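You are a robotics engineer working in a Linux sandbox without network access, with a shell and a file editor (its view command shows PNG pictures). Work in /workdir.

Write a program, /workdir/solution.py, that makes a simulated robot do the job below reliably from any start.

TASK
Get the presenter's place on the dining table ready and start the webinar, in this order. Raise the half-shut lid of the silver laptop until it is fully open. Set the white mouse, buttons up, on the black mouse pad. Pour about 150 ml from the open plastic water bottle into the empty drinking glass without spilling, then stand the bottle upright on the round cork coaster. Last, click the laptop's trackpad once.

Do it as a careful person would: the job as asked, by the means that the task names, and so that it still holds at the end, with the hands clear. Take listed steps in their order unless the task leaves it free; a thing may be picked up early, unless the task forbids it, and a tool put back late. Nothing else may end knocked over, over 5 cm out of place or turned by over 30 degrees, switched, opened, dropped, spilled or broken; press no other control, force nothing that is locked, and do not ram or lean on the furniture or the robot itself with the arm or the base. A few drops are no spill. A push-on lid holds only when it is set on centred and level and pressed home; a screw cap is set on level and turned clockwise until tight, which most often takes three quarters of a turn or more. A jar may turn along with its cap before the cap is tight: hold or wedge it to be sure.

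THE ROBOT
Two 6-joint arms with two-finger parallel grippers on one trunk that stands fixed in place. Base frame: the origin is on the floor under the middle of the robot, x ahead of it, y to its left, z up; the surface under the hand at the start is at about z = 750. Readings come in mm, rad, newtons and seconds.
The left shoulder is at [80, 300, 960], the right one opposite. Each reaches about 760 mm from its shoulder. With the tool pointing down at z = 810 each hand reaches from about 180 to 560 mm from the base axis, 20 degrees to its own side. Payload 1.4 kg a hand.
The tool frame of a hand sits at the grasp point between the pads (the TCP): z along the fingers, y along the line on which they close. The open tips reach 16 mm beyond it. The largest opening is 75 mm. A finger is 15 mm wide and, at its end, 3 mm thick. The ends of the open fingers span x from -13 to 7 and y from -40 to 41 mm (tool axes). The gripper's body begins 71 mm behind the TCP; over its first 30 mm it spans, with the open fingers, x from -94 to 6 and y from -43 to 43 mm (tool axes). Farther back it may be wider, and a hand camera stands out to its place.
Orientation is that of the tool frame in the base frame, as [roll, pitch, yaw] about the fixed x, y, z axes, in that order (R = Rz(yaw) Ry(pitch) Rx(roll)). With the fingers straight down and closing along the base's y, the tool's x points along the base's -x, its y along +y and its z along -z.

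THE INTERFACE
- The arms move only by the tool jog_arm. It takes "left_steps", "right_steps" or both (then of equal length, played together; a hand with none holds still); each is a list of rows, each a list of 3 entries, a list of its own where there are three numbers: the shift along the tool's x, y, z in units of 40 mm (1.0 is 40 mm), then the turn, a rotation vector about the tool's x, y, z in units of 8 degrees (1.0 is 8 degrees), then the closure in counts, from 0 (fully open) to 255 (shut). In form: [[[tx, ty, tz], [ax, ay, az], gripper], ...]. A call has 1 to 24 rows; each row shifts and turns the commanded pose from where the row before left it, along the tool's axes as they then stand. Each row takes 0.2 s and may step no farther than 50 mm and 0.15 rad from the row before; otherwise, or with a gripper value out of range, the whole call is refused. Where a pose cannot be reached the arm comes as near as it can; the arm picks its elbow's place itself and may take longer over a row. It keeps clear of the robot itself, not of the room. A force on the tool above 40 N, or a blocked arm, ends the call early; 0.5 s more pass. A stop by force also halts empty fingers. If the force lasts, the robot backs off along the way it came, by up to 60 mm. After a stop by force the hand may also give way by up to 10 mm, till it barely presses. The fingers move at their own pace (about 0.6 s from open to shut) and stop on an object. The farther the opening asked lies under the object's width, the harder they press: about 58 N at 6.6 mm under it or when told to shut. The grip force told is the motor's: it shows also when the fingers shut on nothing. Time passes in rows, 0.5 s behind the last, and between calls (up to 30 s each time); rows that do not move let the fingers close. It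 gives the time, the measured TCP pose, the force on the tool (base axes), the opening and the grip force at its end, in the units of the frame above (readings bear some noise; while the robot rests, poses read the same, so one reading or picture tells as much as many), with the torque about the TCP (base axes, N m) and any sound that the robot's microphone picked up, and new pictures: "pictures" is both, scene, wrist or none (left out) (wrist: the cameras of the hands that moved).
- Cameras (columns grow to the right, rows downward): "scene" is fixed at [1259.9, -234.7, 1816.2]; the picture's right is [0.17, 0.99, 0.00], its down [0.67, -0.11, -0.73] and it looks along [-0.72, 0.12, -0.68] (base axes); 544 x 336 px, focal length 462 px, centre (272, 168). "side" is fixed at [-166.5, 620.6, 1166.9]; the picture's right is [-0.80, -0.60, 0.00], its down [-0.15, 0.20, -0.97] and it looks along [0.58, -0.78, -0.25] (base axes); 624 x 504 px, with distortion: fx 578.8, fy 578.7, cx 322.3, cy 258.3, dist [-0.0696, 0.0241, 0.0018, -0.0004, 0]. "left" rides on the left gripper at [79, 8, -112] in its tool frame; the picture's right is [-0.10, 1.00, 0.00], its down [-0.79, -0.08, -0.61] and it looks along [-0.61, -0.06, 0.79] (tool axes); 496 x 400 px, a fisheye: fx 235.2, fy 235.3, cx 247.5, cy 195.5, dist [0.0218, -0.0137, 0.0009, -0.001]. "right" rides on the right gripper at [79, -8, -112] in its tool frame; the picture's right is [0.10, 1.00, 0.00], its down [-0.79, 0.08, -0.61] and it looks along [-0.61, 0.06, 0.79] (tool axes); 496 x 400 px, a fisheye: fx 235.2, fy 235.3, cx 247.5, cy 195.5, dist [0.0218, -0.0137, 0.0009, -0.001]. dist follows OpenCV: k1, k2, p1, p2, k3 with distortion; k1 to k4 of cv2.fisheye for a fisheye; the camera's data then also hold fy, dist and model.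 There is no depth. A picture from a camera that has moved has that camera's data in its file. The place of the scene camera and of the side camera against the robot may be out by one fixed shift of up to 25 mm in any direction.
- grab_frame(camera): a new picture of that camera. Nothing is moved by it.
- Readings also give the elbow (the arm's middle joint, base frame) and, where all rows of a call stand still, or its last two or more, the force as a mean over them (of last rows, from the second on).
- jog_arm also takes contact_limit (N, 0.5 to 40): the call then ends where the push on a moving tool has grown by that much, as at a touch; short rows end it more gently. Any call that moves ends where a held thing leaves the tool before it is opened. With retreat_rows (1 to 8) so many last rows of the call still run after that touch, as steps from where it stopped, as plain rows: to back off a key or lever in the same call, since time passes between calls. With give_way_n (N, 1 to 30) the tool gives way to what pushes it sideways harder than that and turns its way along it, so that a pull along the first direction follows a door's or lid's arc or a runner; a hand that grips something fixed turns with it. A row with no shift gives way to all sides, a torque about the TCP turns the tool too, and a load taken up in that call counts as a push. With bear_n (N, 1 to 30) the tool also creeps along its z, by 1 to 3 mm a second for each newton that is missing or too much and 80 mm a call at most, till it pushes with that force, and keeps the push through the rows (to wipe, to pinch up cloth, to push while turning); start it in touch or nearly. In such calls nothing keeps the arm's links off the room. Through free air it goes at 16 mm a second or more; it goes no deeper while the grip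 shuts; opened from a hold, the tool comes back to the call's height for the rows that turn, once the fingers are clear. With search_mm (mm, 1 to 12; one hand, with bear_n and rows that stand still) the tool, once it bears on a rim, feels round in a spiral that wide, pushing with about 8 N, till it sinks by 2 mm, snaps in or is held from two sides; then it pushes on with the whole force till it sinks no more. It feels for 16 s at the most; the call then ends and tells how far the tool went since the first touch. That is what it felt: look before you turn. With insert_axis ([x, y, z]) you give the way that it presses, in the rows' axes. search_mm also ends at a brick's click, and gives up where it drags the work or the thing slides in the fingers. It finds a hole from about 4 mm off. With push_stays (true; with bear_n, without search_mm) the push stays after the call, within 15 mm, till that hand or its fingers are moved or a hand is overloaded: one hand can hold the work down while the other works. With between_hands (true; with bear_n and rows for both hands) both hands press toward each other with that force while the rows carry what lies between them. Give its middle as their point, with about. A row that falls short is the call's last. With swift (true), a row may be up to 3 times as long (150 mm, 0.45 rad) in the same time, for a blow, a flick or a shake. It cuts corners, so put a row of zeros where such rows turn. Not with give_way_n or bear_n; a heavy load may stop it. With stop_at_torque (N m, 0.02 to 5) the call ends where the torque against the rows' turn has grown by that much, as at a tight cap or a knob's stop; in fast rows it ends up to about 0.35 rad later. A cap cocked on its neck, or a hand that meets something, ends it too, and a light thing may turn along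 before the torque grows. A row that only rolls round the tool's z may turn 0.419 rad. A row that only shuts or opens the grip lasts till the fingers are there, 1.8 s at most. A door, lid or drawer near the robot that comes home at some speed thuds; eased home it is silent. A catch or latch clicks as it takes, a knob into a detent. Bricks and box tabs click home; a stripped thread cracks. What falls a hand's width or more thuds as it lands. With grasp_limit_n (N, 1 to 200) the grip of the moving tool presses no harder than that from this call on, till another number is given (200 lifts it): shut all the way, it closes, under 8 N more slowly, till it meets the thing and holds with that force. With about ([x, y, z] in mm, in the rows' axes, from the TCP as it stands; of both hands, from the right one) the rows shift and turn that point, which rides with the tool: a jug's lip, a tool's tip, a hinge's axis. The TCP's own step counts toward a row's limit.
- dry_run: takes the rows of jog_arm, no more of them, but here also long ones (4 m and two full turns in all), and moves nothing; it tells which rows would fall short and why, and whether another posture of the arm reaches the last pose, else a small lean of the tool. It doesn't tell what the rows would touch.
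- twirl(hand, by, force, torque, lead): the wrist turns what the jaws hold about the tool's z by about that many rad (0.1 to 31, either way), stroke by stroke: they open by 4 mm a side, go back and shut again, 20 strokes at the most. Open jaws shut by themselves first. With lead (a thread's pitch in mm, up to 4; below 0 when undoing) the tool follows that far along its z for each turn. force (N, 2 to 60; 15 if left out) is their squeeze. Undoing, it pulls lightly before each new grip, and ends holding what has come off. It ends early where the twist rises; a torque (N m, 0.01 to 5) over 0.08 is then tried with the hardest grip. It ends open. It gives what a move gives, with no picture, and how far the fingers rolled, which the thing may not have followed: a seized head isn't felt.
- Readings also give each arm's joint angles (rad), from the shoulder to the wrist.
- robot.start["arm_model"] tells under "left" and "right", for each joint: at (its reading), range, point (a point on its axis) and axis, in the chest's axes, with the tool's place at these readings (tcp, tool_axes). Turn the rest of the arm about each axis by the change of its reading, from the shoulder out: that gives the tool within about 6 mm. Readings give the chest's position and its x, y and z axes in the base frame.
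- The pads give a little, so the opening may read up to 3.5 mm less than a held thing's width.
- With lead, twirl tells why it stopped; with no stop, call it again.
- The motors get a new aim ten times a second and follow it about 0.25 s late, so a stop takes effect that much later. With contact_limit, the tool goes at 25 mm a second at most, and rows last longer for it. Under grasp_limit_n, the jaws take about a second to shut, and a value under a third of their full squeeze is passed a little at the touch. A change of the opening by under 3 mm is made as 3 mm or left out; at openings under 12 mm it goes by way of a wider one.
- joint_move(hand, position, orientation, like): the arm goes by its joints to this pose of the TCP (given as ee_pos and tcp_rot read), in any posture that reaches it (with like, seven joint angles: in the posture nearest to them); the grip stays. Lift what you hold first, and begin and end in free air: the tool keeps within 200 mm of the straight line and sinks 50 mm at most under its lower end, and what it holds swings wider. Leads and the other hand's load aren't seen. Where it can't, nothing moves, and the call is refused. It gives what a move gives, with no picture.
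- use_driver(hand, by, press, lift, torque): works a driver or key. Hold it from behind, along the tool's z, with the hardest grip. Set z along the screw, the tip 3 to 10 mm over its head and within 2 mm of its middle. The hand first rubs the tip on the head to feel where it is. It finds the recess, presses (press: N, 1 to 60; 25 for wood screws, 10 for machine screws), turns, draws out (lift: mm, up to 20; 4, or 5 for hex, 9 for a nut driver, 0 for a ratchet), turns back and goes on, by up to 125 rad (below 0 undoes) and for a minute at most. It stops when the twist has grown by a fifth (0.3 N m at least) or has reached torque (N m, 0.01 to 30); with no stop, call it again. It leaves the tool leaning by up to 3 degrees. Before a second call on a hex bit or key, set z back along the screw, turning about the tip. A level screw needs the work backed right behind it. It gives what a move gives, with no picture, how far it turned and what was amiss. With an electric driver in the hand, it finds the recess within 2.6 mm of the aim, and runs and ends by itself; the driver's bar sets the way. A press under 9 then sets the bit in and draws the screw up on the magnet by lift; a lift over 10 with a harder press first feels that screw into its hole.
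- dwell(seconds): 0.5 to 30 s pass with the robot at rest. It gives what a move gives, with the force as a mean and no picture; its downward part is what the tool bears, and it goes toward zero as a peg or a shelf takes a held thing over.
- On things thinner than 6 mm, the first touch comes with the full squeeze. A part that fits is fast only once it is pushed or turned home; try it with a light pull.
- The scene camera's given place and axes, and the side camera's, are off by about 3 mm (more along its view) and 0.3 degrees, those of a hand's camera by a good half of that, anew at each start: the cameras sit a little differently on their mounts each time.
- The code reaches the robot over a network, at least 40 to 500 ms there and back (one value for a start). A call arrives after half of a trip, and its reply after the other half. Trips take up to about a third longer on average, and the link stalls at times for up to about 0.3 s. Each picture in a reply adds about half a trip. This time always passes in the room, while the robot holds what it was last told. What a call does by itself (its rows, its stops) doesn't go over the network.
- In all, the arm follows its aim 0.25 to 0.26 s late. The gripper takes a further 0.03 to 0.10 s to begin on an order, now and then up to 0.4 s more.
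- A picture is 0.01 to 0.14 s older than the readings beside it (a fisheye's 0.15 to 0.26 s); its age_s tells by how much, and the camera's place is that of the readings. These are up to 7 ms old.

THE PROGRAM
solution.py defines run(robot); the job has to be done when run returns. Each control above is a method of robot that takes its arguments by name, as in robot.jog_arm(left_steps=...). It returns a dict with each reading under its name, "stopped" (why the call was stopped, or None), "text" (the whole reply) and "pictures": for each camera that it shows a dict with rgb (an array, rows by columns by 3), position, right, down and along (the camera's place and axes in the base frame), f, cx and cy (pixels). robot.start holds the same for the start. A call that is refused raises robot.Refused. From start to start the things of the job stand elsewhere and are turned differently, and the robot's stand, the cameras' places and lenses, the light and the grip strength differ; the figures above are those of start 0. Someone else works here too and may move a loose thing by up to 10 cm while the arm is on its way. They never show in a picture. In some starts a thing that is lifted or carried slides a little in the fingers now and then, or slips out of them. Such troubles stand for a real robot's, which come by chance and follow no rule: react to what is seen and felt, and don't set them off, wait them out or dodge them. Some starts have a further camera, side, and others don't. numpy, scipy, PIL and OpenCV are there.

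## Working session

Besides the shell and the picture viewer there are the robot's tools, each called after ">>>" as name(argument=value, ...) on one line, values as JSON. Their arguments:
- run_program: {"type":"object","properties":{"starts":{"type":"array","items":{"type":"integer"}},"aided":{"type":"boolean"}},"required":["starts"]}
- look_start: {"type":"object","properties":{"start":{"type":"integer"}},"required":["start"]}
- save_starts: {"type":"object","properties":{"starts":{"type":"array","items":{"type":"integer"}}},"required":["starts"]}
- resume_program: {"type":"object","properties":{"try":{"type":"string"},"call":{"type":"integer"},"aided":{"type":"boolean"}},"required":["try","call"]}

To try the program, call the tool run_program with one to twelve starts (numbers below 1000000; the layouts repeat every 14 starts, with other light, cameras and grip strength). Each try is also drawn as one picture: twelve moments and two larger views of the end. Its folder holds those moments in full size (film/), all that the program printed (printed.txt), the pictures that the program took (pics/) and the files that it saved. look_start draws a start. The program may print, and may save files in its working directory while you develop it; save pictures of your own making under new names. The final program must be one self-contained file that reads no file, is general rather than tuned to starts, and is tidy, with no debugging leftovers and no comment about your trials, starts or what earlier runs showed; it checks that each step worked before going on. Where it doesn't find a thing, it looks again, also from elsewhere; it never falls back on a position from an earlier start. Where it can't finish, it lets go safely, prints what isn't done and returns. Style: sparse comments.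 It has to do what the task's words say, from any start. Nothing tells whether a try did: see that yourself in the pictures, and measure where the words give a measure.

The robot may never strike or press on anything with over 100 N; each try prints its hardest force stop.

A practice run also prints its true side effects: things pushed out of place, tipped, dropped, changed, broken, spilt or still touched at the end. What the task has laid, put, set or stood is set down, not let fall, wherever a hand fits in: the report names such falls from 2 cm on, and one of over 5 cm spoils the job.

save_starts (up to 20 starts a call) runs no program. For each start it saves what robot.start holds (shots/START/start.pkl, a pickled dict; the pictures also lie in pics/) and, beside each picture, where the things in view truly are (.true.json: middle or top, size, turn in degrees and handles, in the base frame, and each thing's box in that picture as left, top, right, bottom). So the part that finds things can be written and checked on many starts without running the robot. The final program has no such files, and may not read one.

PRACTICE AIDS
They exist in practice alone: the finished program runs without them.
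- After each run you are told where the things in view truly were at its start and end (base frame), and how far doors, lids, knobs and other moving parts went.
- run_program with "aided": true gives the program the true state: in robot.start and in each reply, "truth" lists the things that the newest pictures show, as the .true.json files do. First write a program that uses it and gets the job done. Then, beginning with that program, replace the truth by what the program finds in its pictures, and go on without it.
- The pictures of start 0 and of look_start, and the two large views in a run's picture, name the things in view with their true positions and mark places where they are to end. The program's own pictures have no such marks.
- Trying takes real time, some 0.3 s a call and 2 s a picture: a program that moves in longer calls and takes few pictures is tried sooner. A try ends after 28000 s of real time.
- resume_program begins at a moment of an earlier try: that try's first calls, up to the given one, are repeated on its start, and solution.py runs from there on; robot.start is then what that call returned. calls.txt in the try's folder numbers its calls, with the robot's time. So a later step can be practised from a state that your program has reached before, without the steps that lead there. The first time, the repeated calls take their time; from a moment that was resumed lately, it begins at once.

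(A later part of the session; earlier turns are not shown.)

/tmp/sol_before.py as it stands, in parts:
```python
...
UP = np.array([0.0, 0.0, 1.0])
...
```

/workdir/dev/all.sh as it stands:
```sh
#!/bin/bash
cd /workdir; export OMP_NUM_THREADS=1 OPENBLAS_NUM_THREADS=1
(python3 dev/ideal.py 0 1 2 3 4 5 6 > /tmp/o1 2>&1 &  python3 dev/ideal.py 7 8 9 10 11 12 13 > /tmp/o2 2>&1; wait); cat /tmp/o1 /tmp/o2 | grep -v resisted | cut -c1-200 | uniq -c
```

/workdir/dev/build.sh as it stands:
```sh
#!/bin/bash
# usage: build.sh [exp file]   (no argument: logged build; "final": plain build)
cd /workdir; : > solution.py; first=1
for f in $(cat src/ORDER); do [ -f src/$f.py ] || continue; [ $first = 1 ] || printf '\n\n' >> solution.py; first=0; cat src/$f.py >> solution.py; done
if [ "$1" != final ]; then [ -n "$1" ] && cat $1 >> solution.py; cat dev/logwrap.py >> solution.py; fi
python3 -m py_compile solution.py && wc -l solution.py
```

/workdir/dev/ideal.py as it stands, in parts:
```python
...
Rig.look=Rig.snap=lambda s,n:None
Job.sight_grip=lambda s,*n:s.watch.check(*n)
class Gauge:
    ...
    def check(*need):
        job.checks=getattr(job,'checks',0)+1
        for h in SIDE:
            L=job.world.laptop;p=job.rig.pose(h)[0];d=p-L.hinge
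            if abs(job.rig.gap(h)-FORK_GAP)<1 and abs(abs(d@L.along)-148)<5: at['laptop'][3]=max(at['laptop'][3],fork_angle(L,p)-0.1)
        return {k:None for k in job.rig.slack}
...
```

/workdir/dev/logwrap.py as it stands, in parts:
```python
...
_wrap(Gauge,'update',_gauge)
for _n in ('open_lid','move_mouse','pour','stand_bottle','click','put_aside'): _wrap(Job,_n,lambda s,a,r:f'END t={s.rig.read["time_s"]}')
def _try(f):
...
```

```bash
cd /workdir && cat src/see.py src/world.py
```

```text
def edge_map(view, blur):
    """For each pixel: the doubled direction of its edge, and the direction in which it gets brighter."""
    if blur not in view.edges:
        image = cv2.GaussianBlur(np.log(view.rgb.astype(np.float32) + 25), (0, 0), 0.6)
        gx, gy = cv2.Scharr(image, -1, 1, 0) / 32, cv2.Scharr(image, -1, 0, 1) / 32
        xx, yy, xy = (gx * gx).sum(-1), (gy * gy).sum(-1), (gx * gy).sum(-1)
        free = cv2.erode(view.free, np.ones((5, 5), np.uint8), borderValue=0)
        scale = 2 * cv2.GaussianBlur(xx + yy, (0, 0), 2 + blur) + 2 * np.median((xx + yy)[free > 0]) + 1e-9
        doubled = cv2.GaussianBlur(np.dstack([yy - xx, -2 * xy]), (0, 0), blur) / scale[..., None]
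        rise = cv2.GaussianBlur(np.dstack([gx.mean(-1), gy.mean(-1)]), (0, 0), blur) * (2.5 * blur + 1)
        rise /= np.sqrt((rise ** 2).sum(-1, keepdims=True) + 0.25)
        view.edges[blur] = (np.dstack([doubled, rise]) * free[..., None]).astype(np.float32)
    return view.edges[blur]


def outline_scores(view, outline, blur):
    """How well edges lie along an outline: points, tangents (anticlockwise), and how much brighter the inside is."""
    points, tangents, brighter = outline
    uv = view.project(points)
    dx, dy = np.moveaxis(unit(view.project(points + tangents) - uv), -1, 0)
    e = np.moveaxis(lookup(edge_map(view, blur), uv), -1, 0)
    return e[0] * (dx * dx - dy * dy) + e[1] * 2 * dx * dy + brighter * (e[2] * dy - e[3] * dx)


def outline_score(view, outline, blur):
    return outline_scores(view, outline, blur).mean(-1)


def joined(*parts):
    return (np.concatenate([p[0] for p in parts], 1), np.concatenate([p[1] for p in parts], 1),
            np.concatenate([np.full(p[0].shape[1], p[2]) for p in parts]))


def level_unit(angle):
    return np.stack([np.cos(angle), np.sin(angle), 0 * angle], -1)


def ring(eye, foot, z, radius, count, span=(-np.pi, np.pi), brighter=0.0):
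    """Part of a level circle over each foot; angle 0 faces the eye."""
    to = eye - foot
    out = level_unit(np.arctan2(to[:, 1:2], to[:, :1]) + span[0] + (np.arange(count) + 0.5) / count * (span[1] - span[0]))
    return foot[:, None] + z * UP + radius * out, np.cross(UP, out), brighter


def flanks(eye, foot, z, profile):
    """Both sides of an upright round body's silhouette."""
    to, radius = eye - foot, np.interp(z, *profile)
    slope = np.interp(z + 0.5, *profile) - np.interp(z - 0.5, *profile)
    half = np.arccos(np.clip((radius + slope * (to[:, 2:] - z)) / np.hypot(to[:, :1], to[:, 1:2]), -1, 1))
    out = level_unit(np.arctan2(to[:, 1:2], to[:, :1]) + np.hstack([half, -half]))
    z, radius, slope = (np.tile(a, 2)[:, None] for a in (z, radius, slope))
    return foot[:, None] + z * UP + radius * out, UP + slope * out, 0.0


def glass_outline(eye, S):
    foot = S[:, :3]
    return joined(ring(eye, foot, GLASS_TOP, GLASS_R - 0.5, 28), ring(eye, foot, 2, GLASS_FOOT_R - 1, 8, (-1.5, 1.5)),
                  flanks(eye, foot, np.linspace(10, 102, 9), ([0, GLASS_TOP], [GLASS_FOOT_R, GLASS_R])))


def bottle_outline(eye, S):
    foot, front = S[:, :3], (-1.2, 1.2)
    return joined(flanks(eye, foot, np.r_[10:140:16, 152, 164, 176, 204], (BOTTLE_Z, BOTTLE_R)),
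                  ring(eye, foot, 66, 32, 8, front, 0.5), ring(eye, foot, 110.5, 32, 8, front, -0.5), ring(eye, foot, 2, 29, 5, front),
                  ring(eye, foot, 198, 15, 6, (-1.8, 1.8)), ring(eye, foot, BOTTLE_TOP, 12.5, 8))


def coaster_outline(eye, S):
    return joined(ring(eye, S[:, :3], COASTER_TOP, COASTER_R, 14, (np.pi / 2, 3 * np.pi / 2), 1),
                  ring(eye, S[:, :3], 2, COASTER_R, 14, (-np.pi / 2, np.pi / 2), 1))


def pad_outline(eye, S):
    t = np.linspace(0, 2 * np.pi, 49)
    egg = np.stack([PAD_HALF[0] * np.cos(t), PAD_HALF[1] * np.sin(t) * (1 - 0.17 * np.cos(t)), 0 * t + PAD_TOP - 1], -1)
    t = np.linspace(1.7, 2 * np.pi - 1.7, 11)
    rest = np.stack([84 + 36 * np.cos(t), 56 * np.sin(t), 0 * t + PAD_TOP + 2], -1)
    turn = np.swapaxes(rot(2, S[:, 3]), 1, 2)
    return joined(*[(S[:, None, :3] + (c[1:] + c[:-1]) / 2 @ turn, unit(np.diff(c, axis=0)) @ turn, b) for c, b in ((egg, -0.7), (rest, 0))])


def mouse_outline(eye, S):
    """The silhouette of a rounded box."""
    half, turn, power = np.r_[MOUSE_SIZE[:2] / 2, 10.5], rot(2, S[:, 3]), 1.365
    middle = S[:, :3] + 7.5 * UP
    sight = unit((eye - middle)[:, None] @ turn)
    around = level_unit((np.arange(28) + 0.5) * np.pi / 14)
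    normal = around * np.abs(around) ** 1.3 / half ** 1.5
    normal = unit(normal - (normal * sight).sum(-1, keepdims=True) * sight)
    reach = np.abs(half * normal)
    rim = half * np.sign(normal) * (reach / np.linalg.norm(reach, power, -1, True)) ** (power - 1)
    back = np.swapaxes(turn, 1, 2)
    return middle[:, None] + rim @ back, np.cross(sight, normal) @ back, 1.0


def laptop_outline(eye, S):
    hinge = np.c_[S[:, :2], np.full(len(S), TABLE + HINGE_Z)][:, None]
    parts, s = [], np.linspace(0.06, 0.94, 10)[:, None]
    lid, base = (np.swapaxes(rot(2, S[:, 2]) @ rot(0, angle), 1, 2) for angle in (S[:, 3], 0 * S[:, 3]))
    for turn, half, near, far, height, edges in ((lid, LAPTOP_WIDTH / 2, -9, LAPTOP_DEPTH, 8, 4), (base, LAPTOP_WIDTH / 2, 0, LAPTOP_DEPTH, -1, 3),
                                                 (base, 139, 22, 131, 3, 3)):
        corners = np.array([[half, near, height], [half, far, height], [-half, far, height], [-half, near, height]])
        for a, b in zip(corners[:edges], np.roll(corners, -1, 0)):
            parts.append((hinge + (a + s * (b - a)) @ turn, np.tile(unit(b - a), (len(s), 1)) @ turn, 0.0))
    return joined(*parts)


OUTLINE = {"glass": glass_outline, "bottle": bottle_outline, "coaster": coaster_outline,
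           "pad": pad_outline, "mouse": mouse_outline, "laptop": laptop_outline}
FREEDOM = {"glass": [1, 1, 0], "bottle": [1, 1, 0], "coaster": [1, 1, 0],
           "pad": [1, 1, 0, 0.015], "mouse": [1, 1, 0, 0.03], "laptop": [1, 1, 0.006, 0.008]}


def support(views, name, states, blur):
    """Each view's score for each state of the thing."""
    states = np.atleast_2d(states)
    return np.array([np.concatenate([outline_score(view, OUTLINE[name](view.pos, states[k:k + 4000]), blur)
                                     for k in range(0, len(states), 4000)]) for view in views])


def climb(score, state, spread, blurs=(2, 1.2, 0.7)):
    """Random search that narrows in on the best state; gives it and its score."""
    rng = np.random.default_rng(0)
    for blur in np.repeat(blurs, 3):
        S = state + spread * rng.normal(0, 1, (25 * np.count_nonzero(spread), len(state)))
        top = S[np.argsort(-score(S, blur))[:len(S) // 7]]
        state, spread = top.mean(0), 0.35 * spread + 0.65 * top.std(0)
    return state, score(state[None], blurs[-1])[0]


def refine(views, name, state, reach=5.0):
    return climb(lambda S, blur: support(views, name, S, blur).sum(0), state, reach * np.array(FREEDOM[name]))[0]


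def peaks(states, scores, count, apart):
    found, scores = [], scores.copy()
    for _ in range(count):
        found.append(states[scores.argmax()])
        scores[np.linalg.norm(states[:, :2] - found[-1][:2], axis=1) < apart] = -np.inf
    return found


def search(views, name, places):
    """The thing's likeliest states among the places."""
    S = places
    if name == "pad":
        round_end = sum(outline_score(view, ring(view.pos, places, PAD_TOP, 92, 36, brighter=-0.7), 2) for view in views)
        turns = np.radians(np.arange(0, 360, 10))
        S = np.vstack([np.c_[p + 35 * level_unit(turns), turns] for p in peaks(places, round_end, 12, 12)])
    elif name == "mouse":
        S = np.vstack([np.c_[places[::3], np.full(len(places[::3]), a)] for a in np.radians(np.arange(0, 180, 30))])
    return [refine(views, name, seed) for seed in peaks(S, support(views, name, S, 2).sum(0), 6, 25)]


def bare_table(views, places, z=0.0):
    """Whether views see the dark table top through each place."""
    votes = seeing = 0
    for view in views:
        coarse = GRID[::6, ::6].reshape(-1, 3)
        below = view.sample(view.grey, coarse)[view.sample(view.free, coarse, True) > 0]
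        if len(below) > 100:
            free = view.sample(view.free, places + z * UP, True) > 0
            votes = votes + (free & (view.sample(view.grey, places + z * UP) < 1.9 * np.percentile(below, 25) + 5))
            seeing = seeing + free
    return votes > 0.3 * seeing


def search_laptop(views, angle):
    """Starts from bright patches of the laptop's size that have table around them."""
    step = 4
    places = GRID[::step, ::step]
    bare = bare_table(views, places, 10).astype(np.float32)
    offsets = np.stack(np.meshgrid(*[np.arange(-32, 33) * step * CELL] * 2, 0, indexing="ij"), -1)[:, :, 0]
    states, scores = [], []
    for yaw in np.radians(np.arange(0, 180, 6)):
        out = (np.abs(offsets @ rot(2, yaw))[..., :2] - [LAPTOP_WIDTH / 2, LAPTOP_DEPTH / 2]).max(-1)
        inside, around = out < -6, (out > 6) & (out < 32)
        scores.append(cv2.filter2D(bare, -1, around / around.sum() - 2 * inside / inside.sum(), borderType=cv2.BORDER_CONSTANT).ravel())
        states.append(np.c_[places.reshape(-1, 3)[:, :2], np.full(bare.size, yaw)])
    found = []
    for x, y, yaw in peaks(np.vstack(states), np.hstack(scores), 3, 60):
        for turn in (yaw, yaw + np.pi):
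            hinge = np.array([x, y]) - LAPTOP_DEPTH / 2 * rot(2, turn)[:2, 1]
            state, _ = climb(lambda S, blur: support(views, "laptop", S, blur).sum(0), np.r_[hinge, turn, angle],
                             np.array([14, 14, 0.07, 0.2]), (5, 3.5, 2))
            found.append(refine(views, "laptop", state))
    return found


def likeliest_lid(views, state):
    states = np.c_[np.tile(state[:3], (60, 1)), np.radians(np.linspace(15, 133, 60))]
    return states[support(views, "laptop", states, 2).sum(0).argmax()]


def held_bottle(pose, S):
    """The bottle's foot and axes for rows of its pitch, height, depth, sideways shift and roll in the hand."""
    axes = pose[1] @ rot(2, S[:, 4]) @ np.swapaxes(tool_axes(0, S[:, 0]), 1, 2)
    return pose[0] + np.c_[0 * S[:, 3], S[:, 3], -S[:, 2]] @ pose[1].T - S[:, 1:2] * axes[..., 2], axes


def fit_grip(views, pose, gap, grip):
    """The bottle's grip, foot and axis, by its outline and the green borders of its label."""
    usual, spread = np.r_[grip, 0, 0], np.array([0.06, 6, 5, 1.5, 0.02])
    greens = [np.clip(np.log(cv2.GaussianBlur(view.rgb, (0, 0), 1.5) + np.float32(15)) @ np.float32([-1, 2, -1]), 0, 0.7) for view in views]

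    def score(S, blur):
        foot, axes = held_bottle(pose, S)
        back, total = np.swapaxes(axes, 1, 2), -0.015 * np.log1p(((S - usual) / [0.12, 16, 8, 1.5, 0.02]) ** 2).sum(1)
        total -= 0.02 * np.maximum(np.abs(2 * np.interp(S[:, 1], BOTTLE_Z, BOTTLE_R) - gap) - 12, 0)
        for view, green in zip(views, greens):
            eye = np.einsum("ni,nij->nj", view.pos - foot, axes)
            points, tangents, brighter = bottle_outline(eye, 0 * eye)
            total += outline_score(view, (foot[:, None] + points @ back, tangents @ back, brighter), blur)
            for z, weight in ((60.5, -0.5), (64.5, 0.5), (111.5, 0.5), (115, -0.5)):
                total += weight * view.sample(green, foot[:, None] + ring(eye, 0 * eye, z, 32, 10, (-1.1, 1.1))[0] @ back).mean(1)
        return total

    rng = np.random.default_rng(0)
    held, landed = usual + spread * rng.normal(0, 1, (2, 4000, 5)) * [[[2.5, 3, 2, 1, 1]], [[4, 0, 2.5, 1, 5]]]
    foot, axes = held_bottle(pose, landed)
    up = axes[:, 2, 2].clip(0.3, 1)
    landed[:, 1] = np.minimum(landed[:, 1] + (foot[:, 2] - TABLE - 27 * np.sqrt(1 - up ** 2)) / up, BOTTLE_TOP)
    seeds = [usual] + [seed for S in (held, landed) for seed in S[np.argsort(-score(S, 2))[:5]]]
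    state, _ = max((climb(score, seed, 0.6 * spread) for seed in seeds), key=lambda found: found[1])
    foot, axes = held_bottle(pose, state[None])
    return tuple(state[:3]), foot[0], axes[0, :, 2]


def surface_scores(view, empty, glass):
    """For each of LEVELS: how much a water surface shows there that the picture of the empty glass lacks."""
    out = ring(view.pos, glass[None], 0, 1, 48)[0] - glass
    points = glass + LEVELS[:, None, None] * UP + inner_radius(LEVELS)[:, None, None] * out
    tangents = np.cross(UP, out)
    now, before = (outline_scores(v, (points, tangents, 0), 1.2) for v in (view, empty))
    gain = now - np.maximum(before, 0)
    near, far = gain[:, 15:33].mean(1), np.roll(gain, 24, 1)[:, 15:33].mean(1)
    return near + far + np.minimum(near, far)


class Gauge:
    """Follows the rising water in the glass through the pictures of a camera at rest.

    Splashes can look like a surface, so none counts above the height that the water can have reached."""

    def __init__(self, view, glass, level):
        self.before, self.glass, self.level = view, glass, level
        self.evidence, self.ceiling = -np.abs(LEVELS - level), level + 20
        self.wet, self.outline = False, 0.0

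    def update(self, view):
        last, self.outline = self.outline, support([view], "glass", self.glass, 1.2).item()
        if self.outline < 0.6 * last:
            raise Again("the glass is no longer in its place")
        scores = surface_scores(view, self.before, self.glass)
        rise = LEVELS[:, None] - LEVELS
        cost = np.where(rise < 0, -0.3 * rise, 0.01 * rise + 0.001 * rise ** 2)
        self.evidence = (self.evidence - cost).max(1) + np.maximum(scores - 0.3, 0) * (LEVELS < self.ceiling)
        k = self.evidence.argmax()
        self.level, self.wet = LEVELS[k], self.wet or scores[k] > 0.5 or scores.max() > 0.8
        self.ceiling += 12 * self.wet
        return self.level
ARM_RADII = [45, 45, 52, 48, 45, 45, 46, 38, 42]


class World:
    """What is known to stand where, and the moves that keep clear of it."""

    def __init__(self, rig):
        self.rig = rig
        self.rng = np.random.default_rng(0)
        self.at = {}
        self.depth = 2000.0
        self.held = {hand: np.zeros((0, 4)) for hand in SIDE}

    @property
    def laptop(self):
        return Laptop(*self.at["laptop"])

    def things(self):
        """Distance functions. What lies deeper in the table than the work is not surveyed, and so kept out of."""
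        at = self.at
        found = {"table": lambda p: p[..., 2] - TABLE, "beyond": lambda p: self.depth - p[..., 0],
                 "plate": box([26, 0, 822], np.eye(3), [128, 434, 26]), "pole": cylinder([-20, 0], 50, 1600)}
        for hand in SIDE:
            found["base " + hand] = cylinder(arm_base(hand), 52, 995)
        if "laptop" in at:
            found["laptop"], found["lid"] = self.laptop.base(), self.laptop.lid()
        if "mouse" in at:
            found["mouse"] = box(at["mouse"][:3] + MOUSE_SIZE[2] / 2 * UP, rot(2, at["mouse"][3]), MOUSE_SIZE / 2)
        if "pad" in at:
            turn = rot(2, at["pad"][3])
            found["wrist rest"] = box(at["pad"][:3] + turn @ [85, 0, 8], turn, [34, 52, 16])
        if "bottle" in at:
            body, neck = (cylinder(at["bottle"], r, at["bottle"][2] + top) for r, top in ((32, 168), (17, BOTTLE_TOP)))
            found["bottle"] = lambda p: np.minimum(body(p), neck(p))
        if "coaster" in at:
            found["coaster"] = cylinder(at["coaster"], COASTER_R, TABLE + COASTER_TOP)
        if "glass" in at:
            found["glass"] = cylinder(at["glass"], GLASS_R, TABLE + GLASS_TOP)
        return found

    def spheres(self, hand, Q, gap=None, held=None):
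        shoulder, elbow, pitch, wrist, tcp, R = chain(hand, Q)
        tool = np.vstack([hand_balls(hand, self.rig.gap(hand) if gap is None else gap), self.held[hand] if held is None else held])
        top = np.cross(unit(wrist - pitch), rot(2, Q[:, 0])[..., 1])
        arm = [shoulder + s * (elbow - shoulder) for s in (0.45, 0.72, 1)] + [elbow + s * (pitch - elbow) for s in (0.25, 0.5, 0.75, 1)]
        arm = np.stack(arm + [wrist + 40 * top, wrist + 76 * top], 1)
        return np.concatenate([arm, tcp[:, None] + tool[:, :3] @ np.swapaxes(R, 1, 2)], 1), np.r_[ARM_RADII, tool[:, 3]]

    def other_arm(self, hand, Q=None):
        other = other_hand(hand)
        centres, radii = self.spheres(other, self.rig.joints(other)[None] if Q is None else Q)
        return balls(centres.reshape(-1, 3), np.tile(radii, len(centres)) + 15)

    def cover(self, name, camera=None):
        """Distance from all that can hide the named thing from a camera, or take up its place."""
        things, own = self.things(), ("laptop", "lid") if name == "laptop" else (name,)
        parts = [things[part] for part in ("laptop", "lid", "mouse", "bottle", "plate", "pole") if part in things and part not in own]
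        for hand in SIDE:
            centres, radii = self.spheres(hand, self.rig.joints(hand)[None])
            first = len(radii) - len(self.held[hand]) if hand == camera else 0
            if first < len(radii):
                parts.append(balls(centres[0, first:], radii[first:] - 4))
        return lambda p: np.min([distance(p) for distance in parts], 0)

    def clearance(self, hand, Q, skip=(), gap=None, held=None, extra=(), slack=None):
        """Least distance of the arm from all things, for each row of joint angles; slack credits named things."""
        Q = np.atleast_2d(Q)
        centres, radii = self.spheres(hand, Q, gap, held)
        things = dict(self.things(), other=self.other_arm(hand), **{f"extra {k}": e for k, e in enumerate(extra)})
        least = np.full(len(Q), 200.0)
        for name, distance in things.items():
            if name not in skip:
                first = 4 if name == "base " + hand else 0
                least = np.minimum(least, (distance(centres[:, first:]) - radii[first:]).min(1) + (slack or {}).get(name, 0))
        own = np.linalg.norm(centres[:, 8:, None] - centres[:, None, :3], axis=-1) - radii[8:, None] - radii[:3]
        return np.minimum(least, own.min((1, 2)))

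    def blocked(self, hand, Q, ends, margin, **options):
        """Which rows of joint angles lack room; the margin is less near ends that are themselves close to something."""
        Q = np.vstack([ends, Q])
        room, (P, R) = self.clearance(hand, Q, **options), fk(hand, Q)
        eased = room[:2] - 2.5 + 0.2 * np.linalg.norm(P[:, None] - P[:2], axis=-1)
        return ((room < np.minimum(eased.min(1), margin)) | (ik(hand, P, R)[1] < 0.005))[2:]

    def escape(self, hand, q, **options):
        """A short way from a tight place into the open."""
        way = [q]
        while len(way) < 10 and self.clearance(hand, way[-1], **options)[0] < 50:
            near = np.clip(way[-1] + 0.07 * unit(self.rng.normal(0, 1, (150, 6))), Q_LO + 0.04, Q_HI - 0.04)
            near = near[ik(hand, *fk(hand, near))[1] > 0.02]
            way.append(near[self.clearance(hand, near, **options).argmax()] if len(near) else q)
        return way[1:]

    def connect(self, ends, spread, blocked):
        """Grows a tree of ways from each of two ends till they meet."""
        trees, (a, b) = [[way] for way in ends], (way[-1] for way in ends)
        for k in range(250):
            target = a + self.rng.random() * (b - a) + min(k / 30, 1) * self.rng.normal(0, spread)
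            for tree in trees[::1 - k % 2 * 2]:
                way = min(tree, key=lambda way: np.linalg.norm((way[-1] - target) / (spread + 0.01)))
                steps = densify([way[-1], target], 0.04)
                stop = blocked(steps)
                target = steps[max(stop.argmax() - 2, 0) if stop.any() else -1]
                tree.append(way + [target])
            if not stop.any():
                return self.shorten(densify(trees[0][-1] + trees[1][-1][::-1], 0.04), blocked)
        return None

    def shorten(self, path, blocked):
        for _ in range(60):
            i, j = np.sort(self.rng.integers(-3, len(path) + 3, 2).clip(0, len(path) - 1))
            cut = densify(path[[i, j]], 0.04)
            if j > i + 1 and not blocked(cut).any():
                path = np.vstack([path[:i], cut, path[j + 1:]])
        return ndimage.uniform_filter1d(np.pad(path, ((1, 1), (0, 0)), "edge"), 3, 0, mode="nearest")

    def route(self, hand, goal, **options):
        ends = [self.rig.joints(hand), goal]
        if not self.blocked(hand, densify(ends), ends, 32, **options).any():
            return ends
        ways = [[q] + self.escape(hand, q, **options) for q in ends]
        spread = np.array([0.4, 0.4, 0.5, 0.6, 0.7, 1])
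        for margin in (35, 20):
            path = self.connect(ways, spread, lambda Q: self.blocked(hand, Q, ends, margin, **options))
            if path is not None:
                return path
        return None

    def low_route(self, hand, start, goal, tilt, scale=200.0):
        """A way for a held thing that keeps it as low as can be, and level to about tilt."""
        def joints(states):
            return ik(hand, scale * states[:, :3], rot(0, states[:, 4]) @ rot(1, states[:, 5]) @ rot(2, states[:, 3]) @ goal[1])[0]

        ends = np.array([np.r_[p / scale, logm(R @ goal[1].T)[2], 0, 0] for p, R in (start, goal)])
        for margin, lift, free in ((22, 0, 0), (22, 20, 0), (22, 20, 1), (14, 0, 0), (14, 20, 1), (20, 60, 1), (14, 125, 1), (8, 20, 1), (8, 200, 1)):
            ways = [[end, end + [0, 0, lift / scale, 0, 0, 0]] for end in ends]
            path = self.connect(ways, np.array([0.6, 0.6, 0, 0.6, free * tilt, free * tilt]),
                                lambda S: self.blocked(hand, joints(S), joints(ends), margin, slack={"table": margin - 7}))
            if path is not None:
                return np.vstack([ik(hand, *start)[0], joints(path)])
        return None

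    def vantages(self, hand, points, distance, elevation, azimuth=None, seen=(), extra=(), blocking=()):
        """Joint angles, each with its cost, from which the hand's camera has the points in plain view; best first."""
        n, rng, middle = 12000, self.rng, points.mean(0)
        toward = arm_base(hand) - middle
        wanted, spread = (np.arctan2(toward[1], toward[0]), 1.2) if azimuth is None else azimuth
        noise = rng.normal(0, 1, (3, n))
        ray = (rot(2, wanted + spread * noise[0]) @ rot(1, -elevation - 0.12 * noise[1]))[..., 0]
        eye = middle + ray * (distance * np.exp(0.2 * noise[2]))[:, None]
        model = self.rig.wrap(hand, self.rig.robot.start["pictures"][hand])
        mount = Rotation.from_euler("xyz", self.rig.robot.start[hand + "_tcp_rot"]).as_matrix().T @ model.R
        pixel = np.stack([rng.uniform(110, 385, n), rng.uniform(60, 170, n)], -1)
        sight = model.bearings(pixel) @ mount.T
        R = frame(-ray, rng.normal(0, 1, (n, 3)) - UP) @ np.swapaxes(frame(sight, np.array([1.0, 0, 0])), 1, 2)
        Q, margin = ik(hand, eye - R @ CAMERA_AT, R)
        uv = model.pixels((points - eye[:, None]) @ R @ mount)
        inside = cv2.erode(model.free, np.ones((21, 21), np.uint8), borderValue=0)
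        cost = (noise ** 2).sum(0) + 2 * (np.linalg.norm(pixel - model.c, axis=1) / 130) ** 2 + 0.3 * Q[:, 5] ** 2
        keep = np.nonzero((margin > 0.1) & (lookup(inside, uv, True) > 0).all(1))[0]
        keep = keep[np.argsort(cost[keep])][:1200]
        for others in ((), extra) if len(keep) else ():
            keep = keep[self.clearance(hand, Q[keep], {"other"} & set(seen), extra=others) > 28][:250]
            if not len(keep):
                return []
        line = points[:, None] + np.linspace(0.04, 0.9, 16)[:, None] * (eye[keep][:, None, None] - points[:, None])
        things = dict(self.things(), other=self.other_arm(hand))
        for distance_to in [things[name] for name in things if name not in ("table", "beyond", "wrist rest", *seen)] + list(blocking):
            cost[keep] += 60 * (distance_to(line).min(2) < 4).mean(1)
        return [(cost[k], Q[k]) for k in keep[np.argsort(cost[keep])]]


def other_hand(hand):
    return "left" if hand == "right" else "right"


def frame(first, second):
    side = unit(np.cross(first, second))
    return np.stack([first, np.cross(side, first), side], -1)
```

```bash
cd /workdir && cat src/plan.py src/shapes.py src/cam.py
```

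```text
def bottle_pose(grip, foot, heading):
    """The tool's pose that stands the held bottle upright on foot."""
    R = tool_axes(heading, grip[0])
    return foot - R @ bottle_grip(*grip)[0], R


def pour_poses(grip, glass, toward, spin, tilts, lift):
    """The tool's poses that hold the lip over the glass while the bottle leans by tilts."""
    tilts = np.atleast_1d(tilts)
    ahead = rot(2, toward)[:, 0]
    lean = rot(2, toward) @ rot(1, tilts) @ rot(2, -toward)
    back = np.interp(tilts, np.radians([0, 30, 55]), [85, 45, 12])
    height = np.maximum(np.interp(tilts, np.radians([30, 60, 85]), [55, 30, 24]) + GLASS_TOP + lift,
                        28 + BOTTLE_TOP * np.cos(tilts) + 21 * np.sin(tilts))
    lip = np.r_[glass[:2], TABLE] - back[:, None] * ahead + height[:, None] * UP
    p, R = bottle_pose(grip, -BOTTLE_TOP * UP - LIP_R * ahead, toward + spin)
    return lip + lean @ p, lean @ R


def headroom(hand, grip, spin):
    """How much the lip has to be lifted for the gripper to pass well over the rim."""
    P, R = pour_poses(grip, np.zeros(3), 0, spin, np.radians(np.arange(50, 111, 10)), 0)
    tool, glass = hand_balls(hand, 62), cylinder([0, 0], GLASS_R, TABLE + GLASS_TOP)
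    centres = P[:, None] + tool[:, :3] @ np.swapaxes(R, 1, 2)
    return next((lift for lift in range(0, 80, 2) if (glass(centres + lift * UP) - tool[:, 3]).min() > 16), 80)


def rate(world, hand, poses, **options):
    """How comfortably a run of poses fits: by the clearance in mm and the distance to the joints' limits."""
    Q, margin = ik(hand, *poses)
    if margin.min() < 0.04 or (len(Q) > 1 and np.abs(np.diff(Q, axis=0)).max() > 0.6):
        return -100.0
    room = world.clearance(hand, Q, **options).min()
    return min(room, 25, 120 * margin.min()) + 0.05 * min(room, 60) + 5 * min(margin.min(), 0.5)


def approach_poses(pose, lift):
    p, R = pose
    way = 85 * unit(-R[:, 2] + lift * UP) if lift < 2 else 120 * UP - 15 * R[:, 2]
    return p + np.linspace(1, 0, 6)[:, None] * way, np.repeat(R[None], 6, 0)


def rank_stands(world, hand, grip, foot, skip):
    """Headings and ways of approach for an open hand round a bottle that stands at foot, best first."""
    out = foot - arm_base(hand)
    found = []
    for turn, lift in itertools.product(np.radians(np.arange(-100, 101, 10)), (0, 0.6, 2)):
        heading = np.arctan2(out[1], out[0]) + turn
        poses = approach_poses(bottle_pose(grip, foot, heading), lift)
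        found.append((rate(world, hand, poses, skip=skip, gap=75, held=np.zeros((0, 4))) - abs(turn) - 1.5 * lift, heading, lift))
    return sorted(found, reverse=True)


def rank_pours(world, hand, grip):
    tilts = np.radians(np.arange(0, 111, 10))
    found = []
    for side, skew in itertools.product((-1, 1), np.radians([-60, -45, -30, -15, 0, 15])):
        spin = side * (np.pi / 2 + skew)
        lift = headroom(hand, grip, spin)
        for toward in np.radians(np.arange(0, 360, 15)):
            poses = pour_poses(grip, world.at["glass"], toward, spin, tilts, lift)
            score = rate(world, hand, poses, skip=("bottle",), gap=62, held=bottle_balls(grip), slack={"glass": 12})
            found.append((score - 4 * abs(skew) - 0.5 * lift, toward, spin))
    return sorted(found, reverse=True)


def fork_poses(laptop, fork, angles, back=0.0):
    """The tool's poses with a corner of the lid between the parted fingers."""
    end, slant, flip = fork
    inward, across = -np.array([end * np.cos(slant), np.sin(slant), 0]), flip * UP
    at = np.array([end * (LAPTOP_WIDTH / 2 - 28), LAPTOP_DEPTH - 28, 6]) - np.multiply.outer(back, inward)
    axes = laptop.lid_axes(np.atleast_1d(angles))
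    p = laptop.hinge + (axes @ at[..., None])[..., 0]
    return p, np.broadcast_to(axes @ np.stack([np.cross(across, inward), across, inward], -1), (len(p), 3, 3))


def fork_angle(laptop, p):
    return np.arctan2((p - laptop.hinge)[2], (p - laptop.hinge) @ laptop.front) - np.arctan2(6, LAPTOP_DEPTH - 28)


def rank_forks(world, hand):
    laptop, way, found = world.laptop, np.linspace(0, 110, 5), []
    for fork in itertools.product((-1, 1), np.radians(np.arange(-15, 91, 15)), (-1, 1)):
        stages = [fork_poses(laptop, fork, np.linspace(laptop.angle, LID_OPEN + 0.2, 10)),
                  fork_poses(laptop, fork, laptop.angle, way), fork_poses(laptop, fork, LID_OPEN, way)]
        found.append((min(rate(world, hand, poses, skip=("lid",), gap=FORK_GAP) for poses in stages) - 2 * abs(fork[1] - 0.3), fork))
    return sorted(found, reverse=True)


def mouse_pose(place, hold):
    """Fingers across a mouse that lies at place (x, y, z, heading); hold: end, lean along and across, shift along."""
    end, lean, cant, shift = hold
    turn = rot(2, place[3] + end)
    return place[:3] + turn @ [shift, 0, MOUSE_GRIP_Z + 25 * abs(cant)], turn @ rot(0, cant) @ tool_axes(0, np.pi / 2 - lean)


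def mouse_balls(hold):
    p, R = mouse_pose(np.zeros(4), hold)
    return np.array([np.r_[([x, y, 14] - p) @ R, 15] for x in (-36, -12, 12, 36) for y in (-14, 14)])


def from_above(pose, height=100.0):
    way = unit(UP - pose[1][:, 2])
    return pose[0] + np.linspace(height, 0, 5)[:, None] * way, np.repeat(pose[1][None], 5, 0)


def rate_mouse(world, hand, place, hold):
    return rate(world, hand, from_above(mouse_pose(place, hold)), skip=("mouse",), gap=70, slack={"table": 25})


def rank_mouse_puts(world, hand, goal, hold, roll):
    places = [np.r_[goal, heading] for heading in np.radians(np.arange(0, 360, 15))]
    scores = [rate_mouse(world, hand, place, hold) - 0.5 * abs(ik(hand, *mouse_pose(place, hold))[0][5] - roll) for place in places]
    return sorted(zip(scores, places), key=lambda f: -f[0])


def rank_mouse_holds(world, hand, goal):
    picks = []
    for hold in itertools.product((0, np.pi), np.radians(np.arange(-27, 46, 9)), np.radians([0, -8, 8]), (0, -12, 12, -24, 24)):
        picks.append((rate_mouse(world, hand, world.at["mouse"], hold) - 6 * abs(hold[1]) - 35 * abs(hold[2]) - 0.17 * abs(hold[3]), hold))
    found = []
    for score, hold in sorted(picks, reverse=True)[:8]:
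        put = rank_mouse_puts(world, hand, goal, hold, ik(hand, *mouse_pose(world.at["mouse"], hold))[0][5])[0][0]
        found.append((min(score, put + 10) + 0.05 * put, hold))
    return sorted(found, reverse=True)


def press_poses(hand, spot, axes, millimetres):
    """The tool's poses on the line along which the soft arm gives way to an upward push on the shut fingertips.

    Aims beyond the spot on this line press straight down, so the tips do not skid."""
    corners = np.array([[x, y, 15.5] for x in (-5, 7) for y in (-3, 3)]) @ axes.T
    q = ik(hand, spot - corners[corners[:, 2] < corners[:, 2].min() + 1].mean(0), axes)[0]
    by_kg = droop(hand, q)
    mm_per_kg = np.linalg.norm(fk(hand, q + by_kg / 2)[0] - fk(hand, q - by_kg / 2)[0])
    return fk(hand, q - np.outer(millimetres, by_kg) / mm_per_kg)


def rank_presses(world, hand):
    """Flat fingers rate best: they bounce least."""
    laptop, found = world.laptop, []
    for off in (0, -20, 20):
        spot = laptop.hinge + TRACKPAD_AT * laptop.front + off * laptop.along + (LAPTOP_TOP - HINGE_Z) * UP
        out = spot - arm_base(hand)
        for turn, pitch, roll in itertools.product(*map(np.radians, ([-15, 0, 15], range(33, 70, 3), [0, -30, 30, -60, 60]))):
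            axes = tool_axes(np.arctan2(out[1], out[0]) + turn, pitch, roll)
            if ik(hand, spot - 15 * axes[:, 2], axes)[1] > 0.1:
                poses = press_poses(hand, spot, axes, [70, 35, 0])
                centres, radii = world.spheres(hand, ik(hand, *poses)[0][2:], 0)
                heel = (laptop.base()(centres[0]) - radii)[np.linalg.norm(centres[0] - spot, axis=1) > 45].min()
                score = rate(world, hand, poses, skip=("laptop",), gap=0, slack={"table": 10})
                found.append((score + 2 * min(heel, 10) - 30 * pitch - 0.15 * abs(off) - 6 * abs(turn) - 2 * abs(roll), spot, axes))
    return sorted(found, key=lambda f: -f[0])
BOTTLE_Z = np.array([0, 6, 110, 125, 143, 188, 213.0])
BOTTLE_R = np.array([26, 31.5, 32, 31, 29, 12.5, 12.5])
BOTTLE_TOP, LIP_R = 213.0, 11.0
GLASS_TOP, GLASS_R, GLASS_FOOT_R, GLASS_FLOOR = 110.0, 35.0, 30.5, 9.0
COASTER_R, COASTER_TOP = 50.0, 6.0
PAD_HALF, PAD_TOP = np.array([128.0, 90.0]), 4.0
MOUSE_SIZE = np.array([102.0, 58.0, 27.0])
LAPTOP_WIDTH, LAPTOP_DEPTH, LAPTOP_TOP, HINGE_Z = 352.0, 238.0, 16.0, 13.0
LID_OPEN, TRACKPAD_AT = np.radians(105), 186.0
FORK_GAP, FORK_PLAY, MOUSE_GRIP_Z = 44.0, 0.1, 17.0
CAMERA_AT = np.array([79.0, 0.0, -112.0])
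LEVELS = np.arange(GLASS_FLOOR, GLASS_TOP - 8, 0.5)


def inner_radius(z):
    return np.interp(z, [0, GLASS_TOP], [GLASS_FOOT_R, GLASS_R]) - 1.8


def millilitres(level):
    return np.pi * inner_radius((level + GLASS_FLOOR) / 2) ** 2 * (level - GLASS_FLOOR) / 1000


class Laptop:
    """Placed by the middle of its hinge; along runs with the hinge, front points to the user."""

    def __init__(self, x, y, yaw, angle):
        self.state = np.array([x, y, yaw, angle])
        self.hinge, self.angle = np.array([x, y, TABLE + HINGE_Z]), angle
        self.along, self.front = rot(2, yaw).T[:2]

    def lid_axes(self, angle=None):
        """Columns: with the hinge, up the lid, out of its back."""
        return rot(2, self.state[2]) @ rot(0, self.angle if angle is None else angle)

    def front_corners(self):
        return [self.hinge + end * LAPTOP_WIDTH / 2 * self.along + LAPTOP_DEPTH * self.front for end in (-1, 1)]

    def base(self):
        half = np.array([LAPTOP_WIDTH, LAPTOP_DEPTH + 4, LAPTOP_TOP]) / 2
        return box(self.hinge + (half[1] - 4) * self.front + (half[2] - HINGE_Z) * UP, self.lid_axes(0), half)

    def lid(self, angle=None):
        axes = self.lid_axes(angle)
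        return box(self.hinge + axes @ [0, LAPTOP_DEPTH / 2 - 5, 6], axes, [LAPTOP_WIDTH / 2, LAPTOP_DEPTH / 2 + 5, 4])


def cylinder(centre, radius, top, bottom=0.0):
    def distance(p):
        a = np.hypot(p[..., 0] - centre[0], p[..., 1] - centre[1]) - radius
        b = np.maximum(p[..., 2] - top, bottom - p[..., 2])
        return np.hypot(np.maximum(a, 0), np.maximum(b, 0)) + np.minimum(np.maximum(a, b), 0)
    return distance


def box(centre, axes, half):
    def distance(p):
        d = np.abs((p - centre) @ axes) - half
        return np.linalg.norm(np.maximum(d, 0), axis=-1) + np.minimum(d.max(-1), 0)
    return distance


def balls(centres, radii):
    def distance(p):
        square = (p ** 2).sum(-1)[..., None] - 2 * p @ centres.T + (centres ** 2).sum(-1)
        return (np.sqrt(np.maximum(square, 0)) - radii).min(-1)
    return distance


def hand_balls(hand, gap):
    """Spheres (x, y, z, radius) that cover a gripper and its camera, in tool axes."""
    finger = [(3, 2, 12, 4), (-2, 3, -2, 8), (-4, 5, -20, 11), (-22, 4, -24, 9), (-6, 10, -40, 13), (-32, 7, -42, 12),
              (-7, 14, -58, 13), (-33, 12, -60, 14), (-60, 10, -62, 13), (-84, 8, -66, 13)]
    parts = [(x, s * (gap / 2 + y), z, r) for x, y, z, r in finger for s in (-1, 1)]
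    parts += [(x, y, -80, 17) for x in (-9, -44, -79) for y in (-32, 0, 32)]
    parts += [(-44, 0, z, 33) for z in (-112, -142, -172)]
    parts += [(x, -8 * SIDE[hand], -125, 9) for x in (0, 22, 44)] + [(82, -8 * SIDE[hand], -119, 24)]
    return np.array(parts, float)


def bottle_grip(pitch, height, depth):
    """The bottle's foot and axis in tool axes, for fingers that dip by pitch, hold it at height and reach depth past its axis."""
    axis = tool_axes(0, pitch).T @ UP
    return np.array([0, 0, -depth]) - height * axis, axis


def bottle_balls(grip):
    foot, axis = bottle_grip(*grip)
    side = unit(np.cross(axis, [0, 1, 0]))
    ring = [foot + 10 * axis + 22 * (np.cos(a) * side + np.sin(a) * np.cross(axis, side)) for a in np.arange(8) * np.pi / 4]
    stack = [(32, 32), (58, 33), (84, 33), (110, 33), (136, 32), (160, 26), (180, 18), (194, 17), (204, 14)]
    return np.array([np.r_[p, 10] for p in ring] + [np.r_[foot + h * axis, r] for h, r in stack])
GRIPPER_OUTLINE = {
    "left": [(184, 160), (198, 180), (198, 288), (247, 288), (247, 264), (309, 258), (299, 150), (313, 148),
             (388, 220), (406, 258), (366, 332), (325, 372), (325, 400), (188, 400), (188, 370), (140, 325), (98, 264)],
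    "right": [(180, 150), (196, 150), (186, 260), (248, 266), (248, 292), (293, 292), (295, 180), (306, 162), (318, 166),
              (398, 267), (352, 335), (308, 372), (308, 400), (173, 400), (173, 372), (125, 332), (86, 266), (104, 222)]}


class View:
    """A picture with its camera; R holds the picture's right, down and along as columns."""

    def __init__(self, pic, hand=None, q=None, load=0.0, gap=75.0):
        self.rgb = np.asarray(pic["rgb"])
        self.h, self.w = self.rgb.shape[:2]
        self.pos = np.array(pic["position"], float)
        u, _, vt = np.linalg.svd(np.array([pic["right"], pic["down"], pic["along"]], float).T)
        self.R = u @ vt
        self.f = np.array([pic["f"], pic.get("fy", pic["f"])], float)
        self.c = np.array([pic["cx"], pic["cy"]], float)
        self.fisheye = pic.get("model") == "fisheye"
        self.k = np.zeros(5)
        if pic.get("dist") is not None:
            self.k[:len(pic["dist"])] = pic["dist"]
        if not self.k.any():
            self.c -= 0.5
        self.hand, self.q, self.load = hand, q, load
        self.told = self.pos, self.R
        self.slack, self.edges = np.zeros(6), {}
        self.grey = self.rgb.astype(np.float32).mean(-1)
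        self.free = np.ones((self.h, self.w), np.uint8)
        if hand:
            self.free[:] = 0
            cv2.circle(self.free, (int(self.c[0]), int(self.c[1])), int(1.095 * self.f[0]), 1, -1)
            outline = np.array(GRIPPER_OUTLINE[hand])
            cv2.fillPoly(self.free, [cv2.convexHull(outline) if gap < 59 else outline], 0)

    def _bend(self, t):
        k, s = self.k, t * t
        return t * (1 + s * (k[0] + s * (k[1] + s * (k[2] + s * k[3]))))

    def _distort(self, xy):
        k, x, y = self.k, xy[..., 0], xy[..., 1]
        s = np.minimum(x * x + y * y, 2.0)
        g = 1 + s * (k[0] + s * (k[1] + s * k[4]))
        return np.stack([x * g + 2 * k[2] * x * y + k[3] * (s + 2 * x * x),
                         y * g + k[2] * (s + 2 * y * y) + 2 * k[3] * x * y], -1)

    def pixels(self, d):
        if self.fisheye:
            r = np.maximum(np.hypot(d[..., 0], d[..., 1]), 1e-9)
            t = np.minimum(np.arctan2(r, d[..., 2]), 1.6)
            return d[..., :2] * (self._bend(t) / r)[..., None] * self.f + self.c
        return self._distort(d[..., :2] / np.maximum(d[..., 2:], 1e-3)) * self.f + self.c

    def project(self, p):
        return self.pixels((np.asarray(p, float) - self.pos) @ self.R)

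    def bearings(self, uv):
        xy = (np.asarray(uv, float) - self.c) / self.f
        if self.fisheye:
            r = np.maximum(np.linalg.norm(xy, axis=-1), 1e-9)
            t = r.copy()
            for _ in range(6):
                t = t + r - self._bend(t)
            return np.concatenate([xy * (np.sin(t) / r)[..., None], np.cos(t)[..., None]], -1)
        g = xy.copy()
        for _ in range(6):
            g = g + xy - self._distort(g)
        return unit(np.concatenate([g, np.ones_like(g[..., :1])], -1))

    def rays(self, uv):
        return self.bearings(uv) @ self.R.T

    def on_level(self, uv, z):
        d = self.rays(uv)
        return self.pos + d * ((z - self.pos[2]) / np.minimum(d[..., 2], -1e-6))[..., None]

    def sample(self, image, p, nearest=False):
        """The image's values at the world points p; 0 outside of it."""
        uv = self.project(p).astype(np.float32)
        return lookup(image, uv, nearest)


def lookup(image, uv, nearest=False):
    flat = uv.reshape(-1, 2).astype(np.float32)
    grid = np.concatenate([flat, np.zeros((-len(flat) % 256, 2), np.float32)]).reshape(-1, 256, 2)
    out = cv2.remap(image, grid, None, cv2.INTER_NEAREST if nearest else cv2.INTER_LINEAR)
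    return out.reshape((-1,) + image.shape[2:])[:len(flat)].reshape(uv.shape[:-1] + image.shape[2:])
```

```bash
cd /workdir && python3 - <<'E'
s=open('dev/ideal.py').read()
s=s.replace("Job.sight_grip=lambda s,*n:s.watch.check(*n)","Job.sight_grip=lambda s,v=None:(np.zeros(3),UP)")
open('dev/ideal.py','w').write(s)
s=open('dev/logwrap.py').read()
s=s.replace("'click','put_aside')","'click','put_aside','right_bottle')")
open('dev/logwrap.py','w').write(s)
E
time dev/all.sh
```

```text
      1 0 {} l l r0 [ 90. -30.] eye[-24. 278. 151.] cost 4 sc 21 l calls 111 checks 41 t 198 cpu 7 53 52 27 50 33 37 38 33 53 53
      1 1 {} l r r1 [ 90. -75.] eye[-129.  196.  165.] cost 1 sc 23 l calls 114 checks 44 t 200 cpu 6 49 46 53 37 36 34 36 41 53 52
      1 2 {} l l l0 [240.  45.] eye[ -50. -217.  150.] cost 7 sc 23 l calls 115 checks 43 t 203 cpu 14 53 34 33 48 33 37 37 33 53 52
      1 3 {} l l r0 [ 75. -30.] eye[-155.  149.  134.] cost 3 sc 21 l calls 112 checks 41 t 202 cpu 8 53 53 36 50 33 38 36 33 53 53
      1 4 {} l l r0 [105. -45.] eye[ -3. 233. 149.] cost 1 sc 20 l calls 105 checks 35 t 184 cpu 7 53 53 35 50 33 42 38 19 53 53
      1 5 {} l l r0 [105. -45.] eye[  3. 215. 136.] cost 2 sc 22 l calls 109 checks 38 t 191 cpu 5 53 53 35 53 33 35 36 33 53 53
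      1 6 {} l l r0 [ 90. -45.] eye[-99. 199. 125.] cost 8 sc 23 l calls 110 checks 37 t 203 cpu 6 53 52 41 46 33 32 32 20 53 53
      1 7 {} l l r0 [ 90. -45.] eye[-116.  186.  150.] cost 8 sc 23 l calls 104 checks 33 t 182 cpu 5 53 53 36 53 33 36 38 33 53 53
      1 8 {} l l r0 [ 90. -30.] eye[-85. 214. 145.] cost 3 sc 21 l calls 104 checks 33 t 186 cpu 8 53 53 35 50 32 29 29 33 53 53
      1 9 {} l l r0 [105. -45.] eye[  1. 212. 141.] cost 2 sc 23 l calls 106 checks 36 t 188 cpu 5 53 53 42 47 33 36 36 33 53 53
      1 10 {} l l l0 [240.  45.] eye[-134. -151.  155.] cost 6 sc 23 l calls 109 checks 38 t 188 cpu 7 53 53 36 43 33 32 32 33 53 53
      1 11 {} l l r0 [ 90. -45.] eye[-72. 202. 138.] cost 7 sc 23 l calls 107 checks 35 t 192 cpu 6 53 52 35 50 33 35 35 32 53 53
      1 12 {} l l r0 [105. -45.] eye[  3. 238. 139.] cost 2 sc 22 l calls 112 checks 42 t 197 cpu 5 53 53 35 52 33 36 36 32 53 53
      1 13 {} l l r0 [105. -45.] eye[-37. 257. 143.] cost 4 sc 22 l calls 107 checks 36 t 189 cpu 6 53 53 13 53 33 33 33 17 53 53
real	0m53.662s
user	1m30.006s
sys	0m4.073s
```

```bash
cd /workdir && dev/build.sh && mkdir -p bak/040 && cp src/*.py bak/040/ && cat dev/verify.py | head -60; export OMP_NUM_THREADS=1 OPENBLAS_NUM_THREADS=1; python3 dev/verify.py '039_*' | tail -20
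```

```text
1900 solution.py
# per run: the glass in the last gauge picture (red ring: 150 ml), the glass in a later picture, the screen at the end
exec(open('/workdir/dev/gauge.py').read().split("if __name__")[0])
ims=[];L150=np.interp(150,millilitres(LEVELS),LEVELS)
for run in sorted(os.path.basename(p) for a in sys.argv[1:] for p in glob.glob('runs/'+a)):
    P=pours(run) if os.path.exists(f'runs/{run}/notes.pkl') else []
    tiles=[]
    if P:
        V,glass=P[-1];a=strip(V,glass,[L150]*len(V),[len(V)-1],0.8)[0];a[:18]=0;tiles.append(label(a,run[9:]))
    else: tiles.append(label(np.zeros((207,120,3),np.uint8),run[9:]))
    f=cv2.imread(sorted(glob.glob(f'runs/{run}/film/*.png'))[-1]);log=pickle.load(open(f'runs/{run}/log.pkl','rb'))
    v=View(log[0][2]['pictures']['scene']);v.rgb=cv2.resize(f,(v.w,v.h))[:,:,::-1]
    L=laptop_from(truth(int(run.split('start')[1])%14)['laptop lid']);h=tiles[0].shape[0]
    a,b=np.meshgrid(np.linspace(-1,1,130)*185,np.linspace(250,0,h//2));ax=L.lid_axes(np.radians(107))
    uv=v.project(L.hinge-a[...,None]*ax[:,0]+b[...,None]*ax[:,1]).astype(np.float32)
    top=cv2.remap(bgr(v),uv,None,cv2.INTER_CUBIC)
    low=cv2.resize(upright(v,glass+[0,0,55],(160,130),1),(130,h-h//2)) if P else np.zeros((h-h//2,130,3),np.uint8)
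    ims.append(np.hstack(tiles+[np.vstack([top,low])]))
while len(ims)%min(len(ims),6): ims.append(0*ims[0])
n=min(len(ims),6);cv2.imwrite('view/a.png',np.vstack([np.hstack(ims[k:k+n]) for k in range(0,len(ims),n)]))
```

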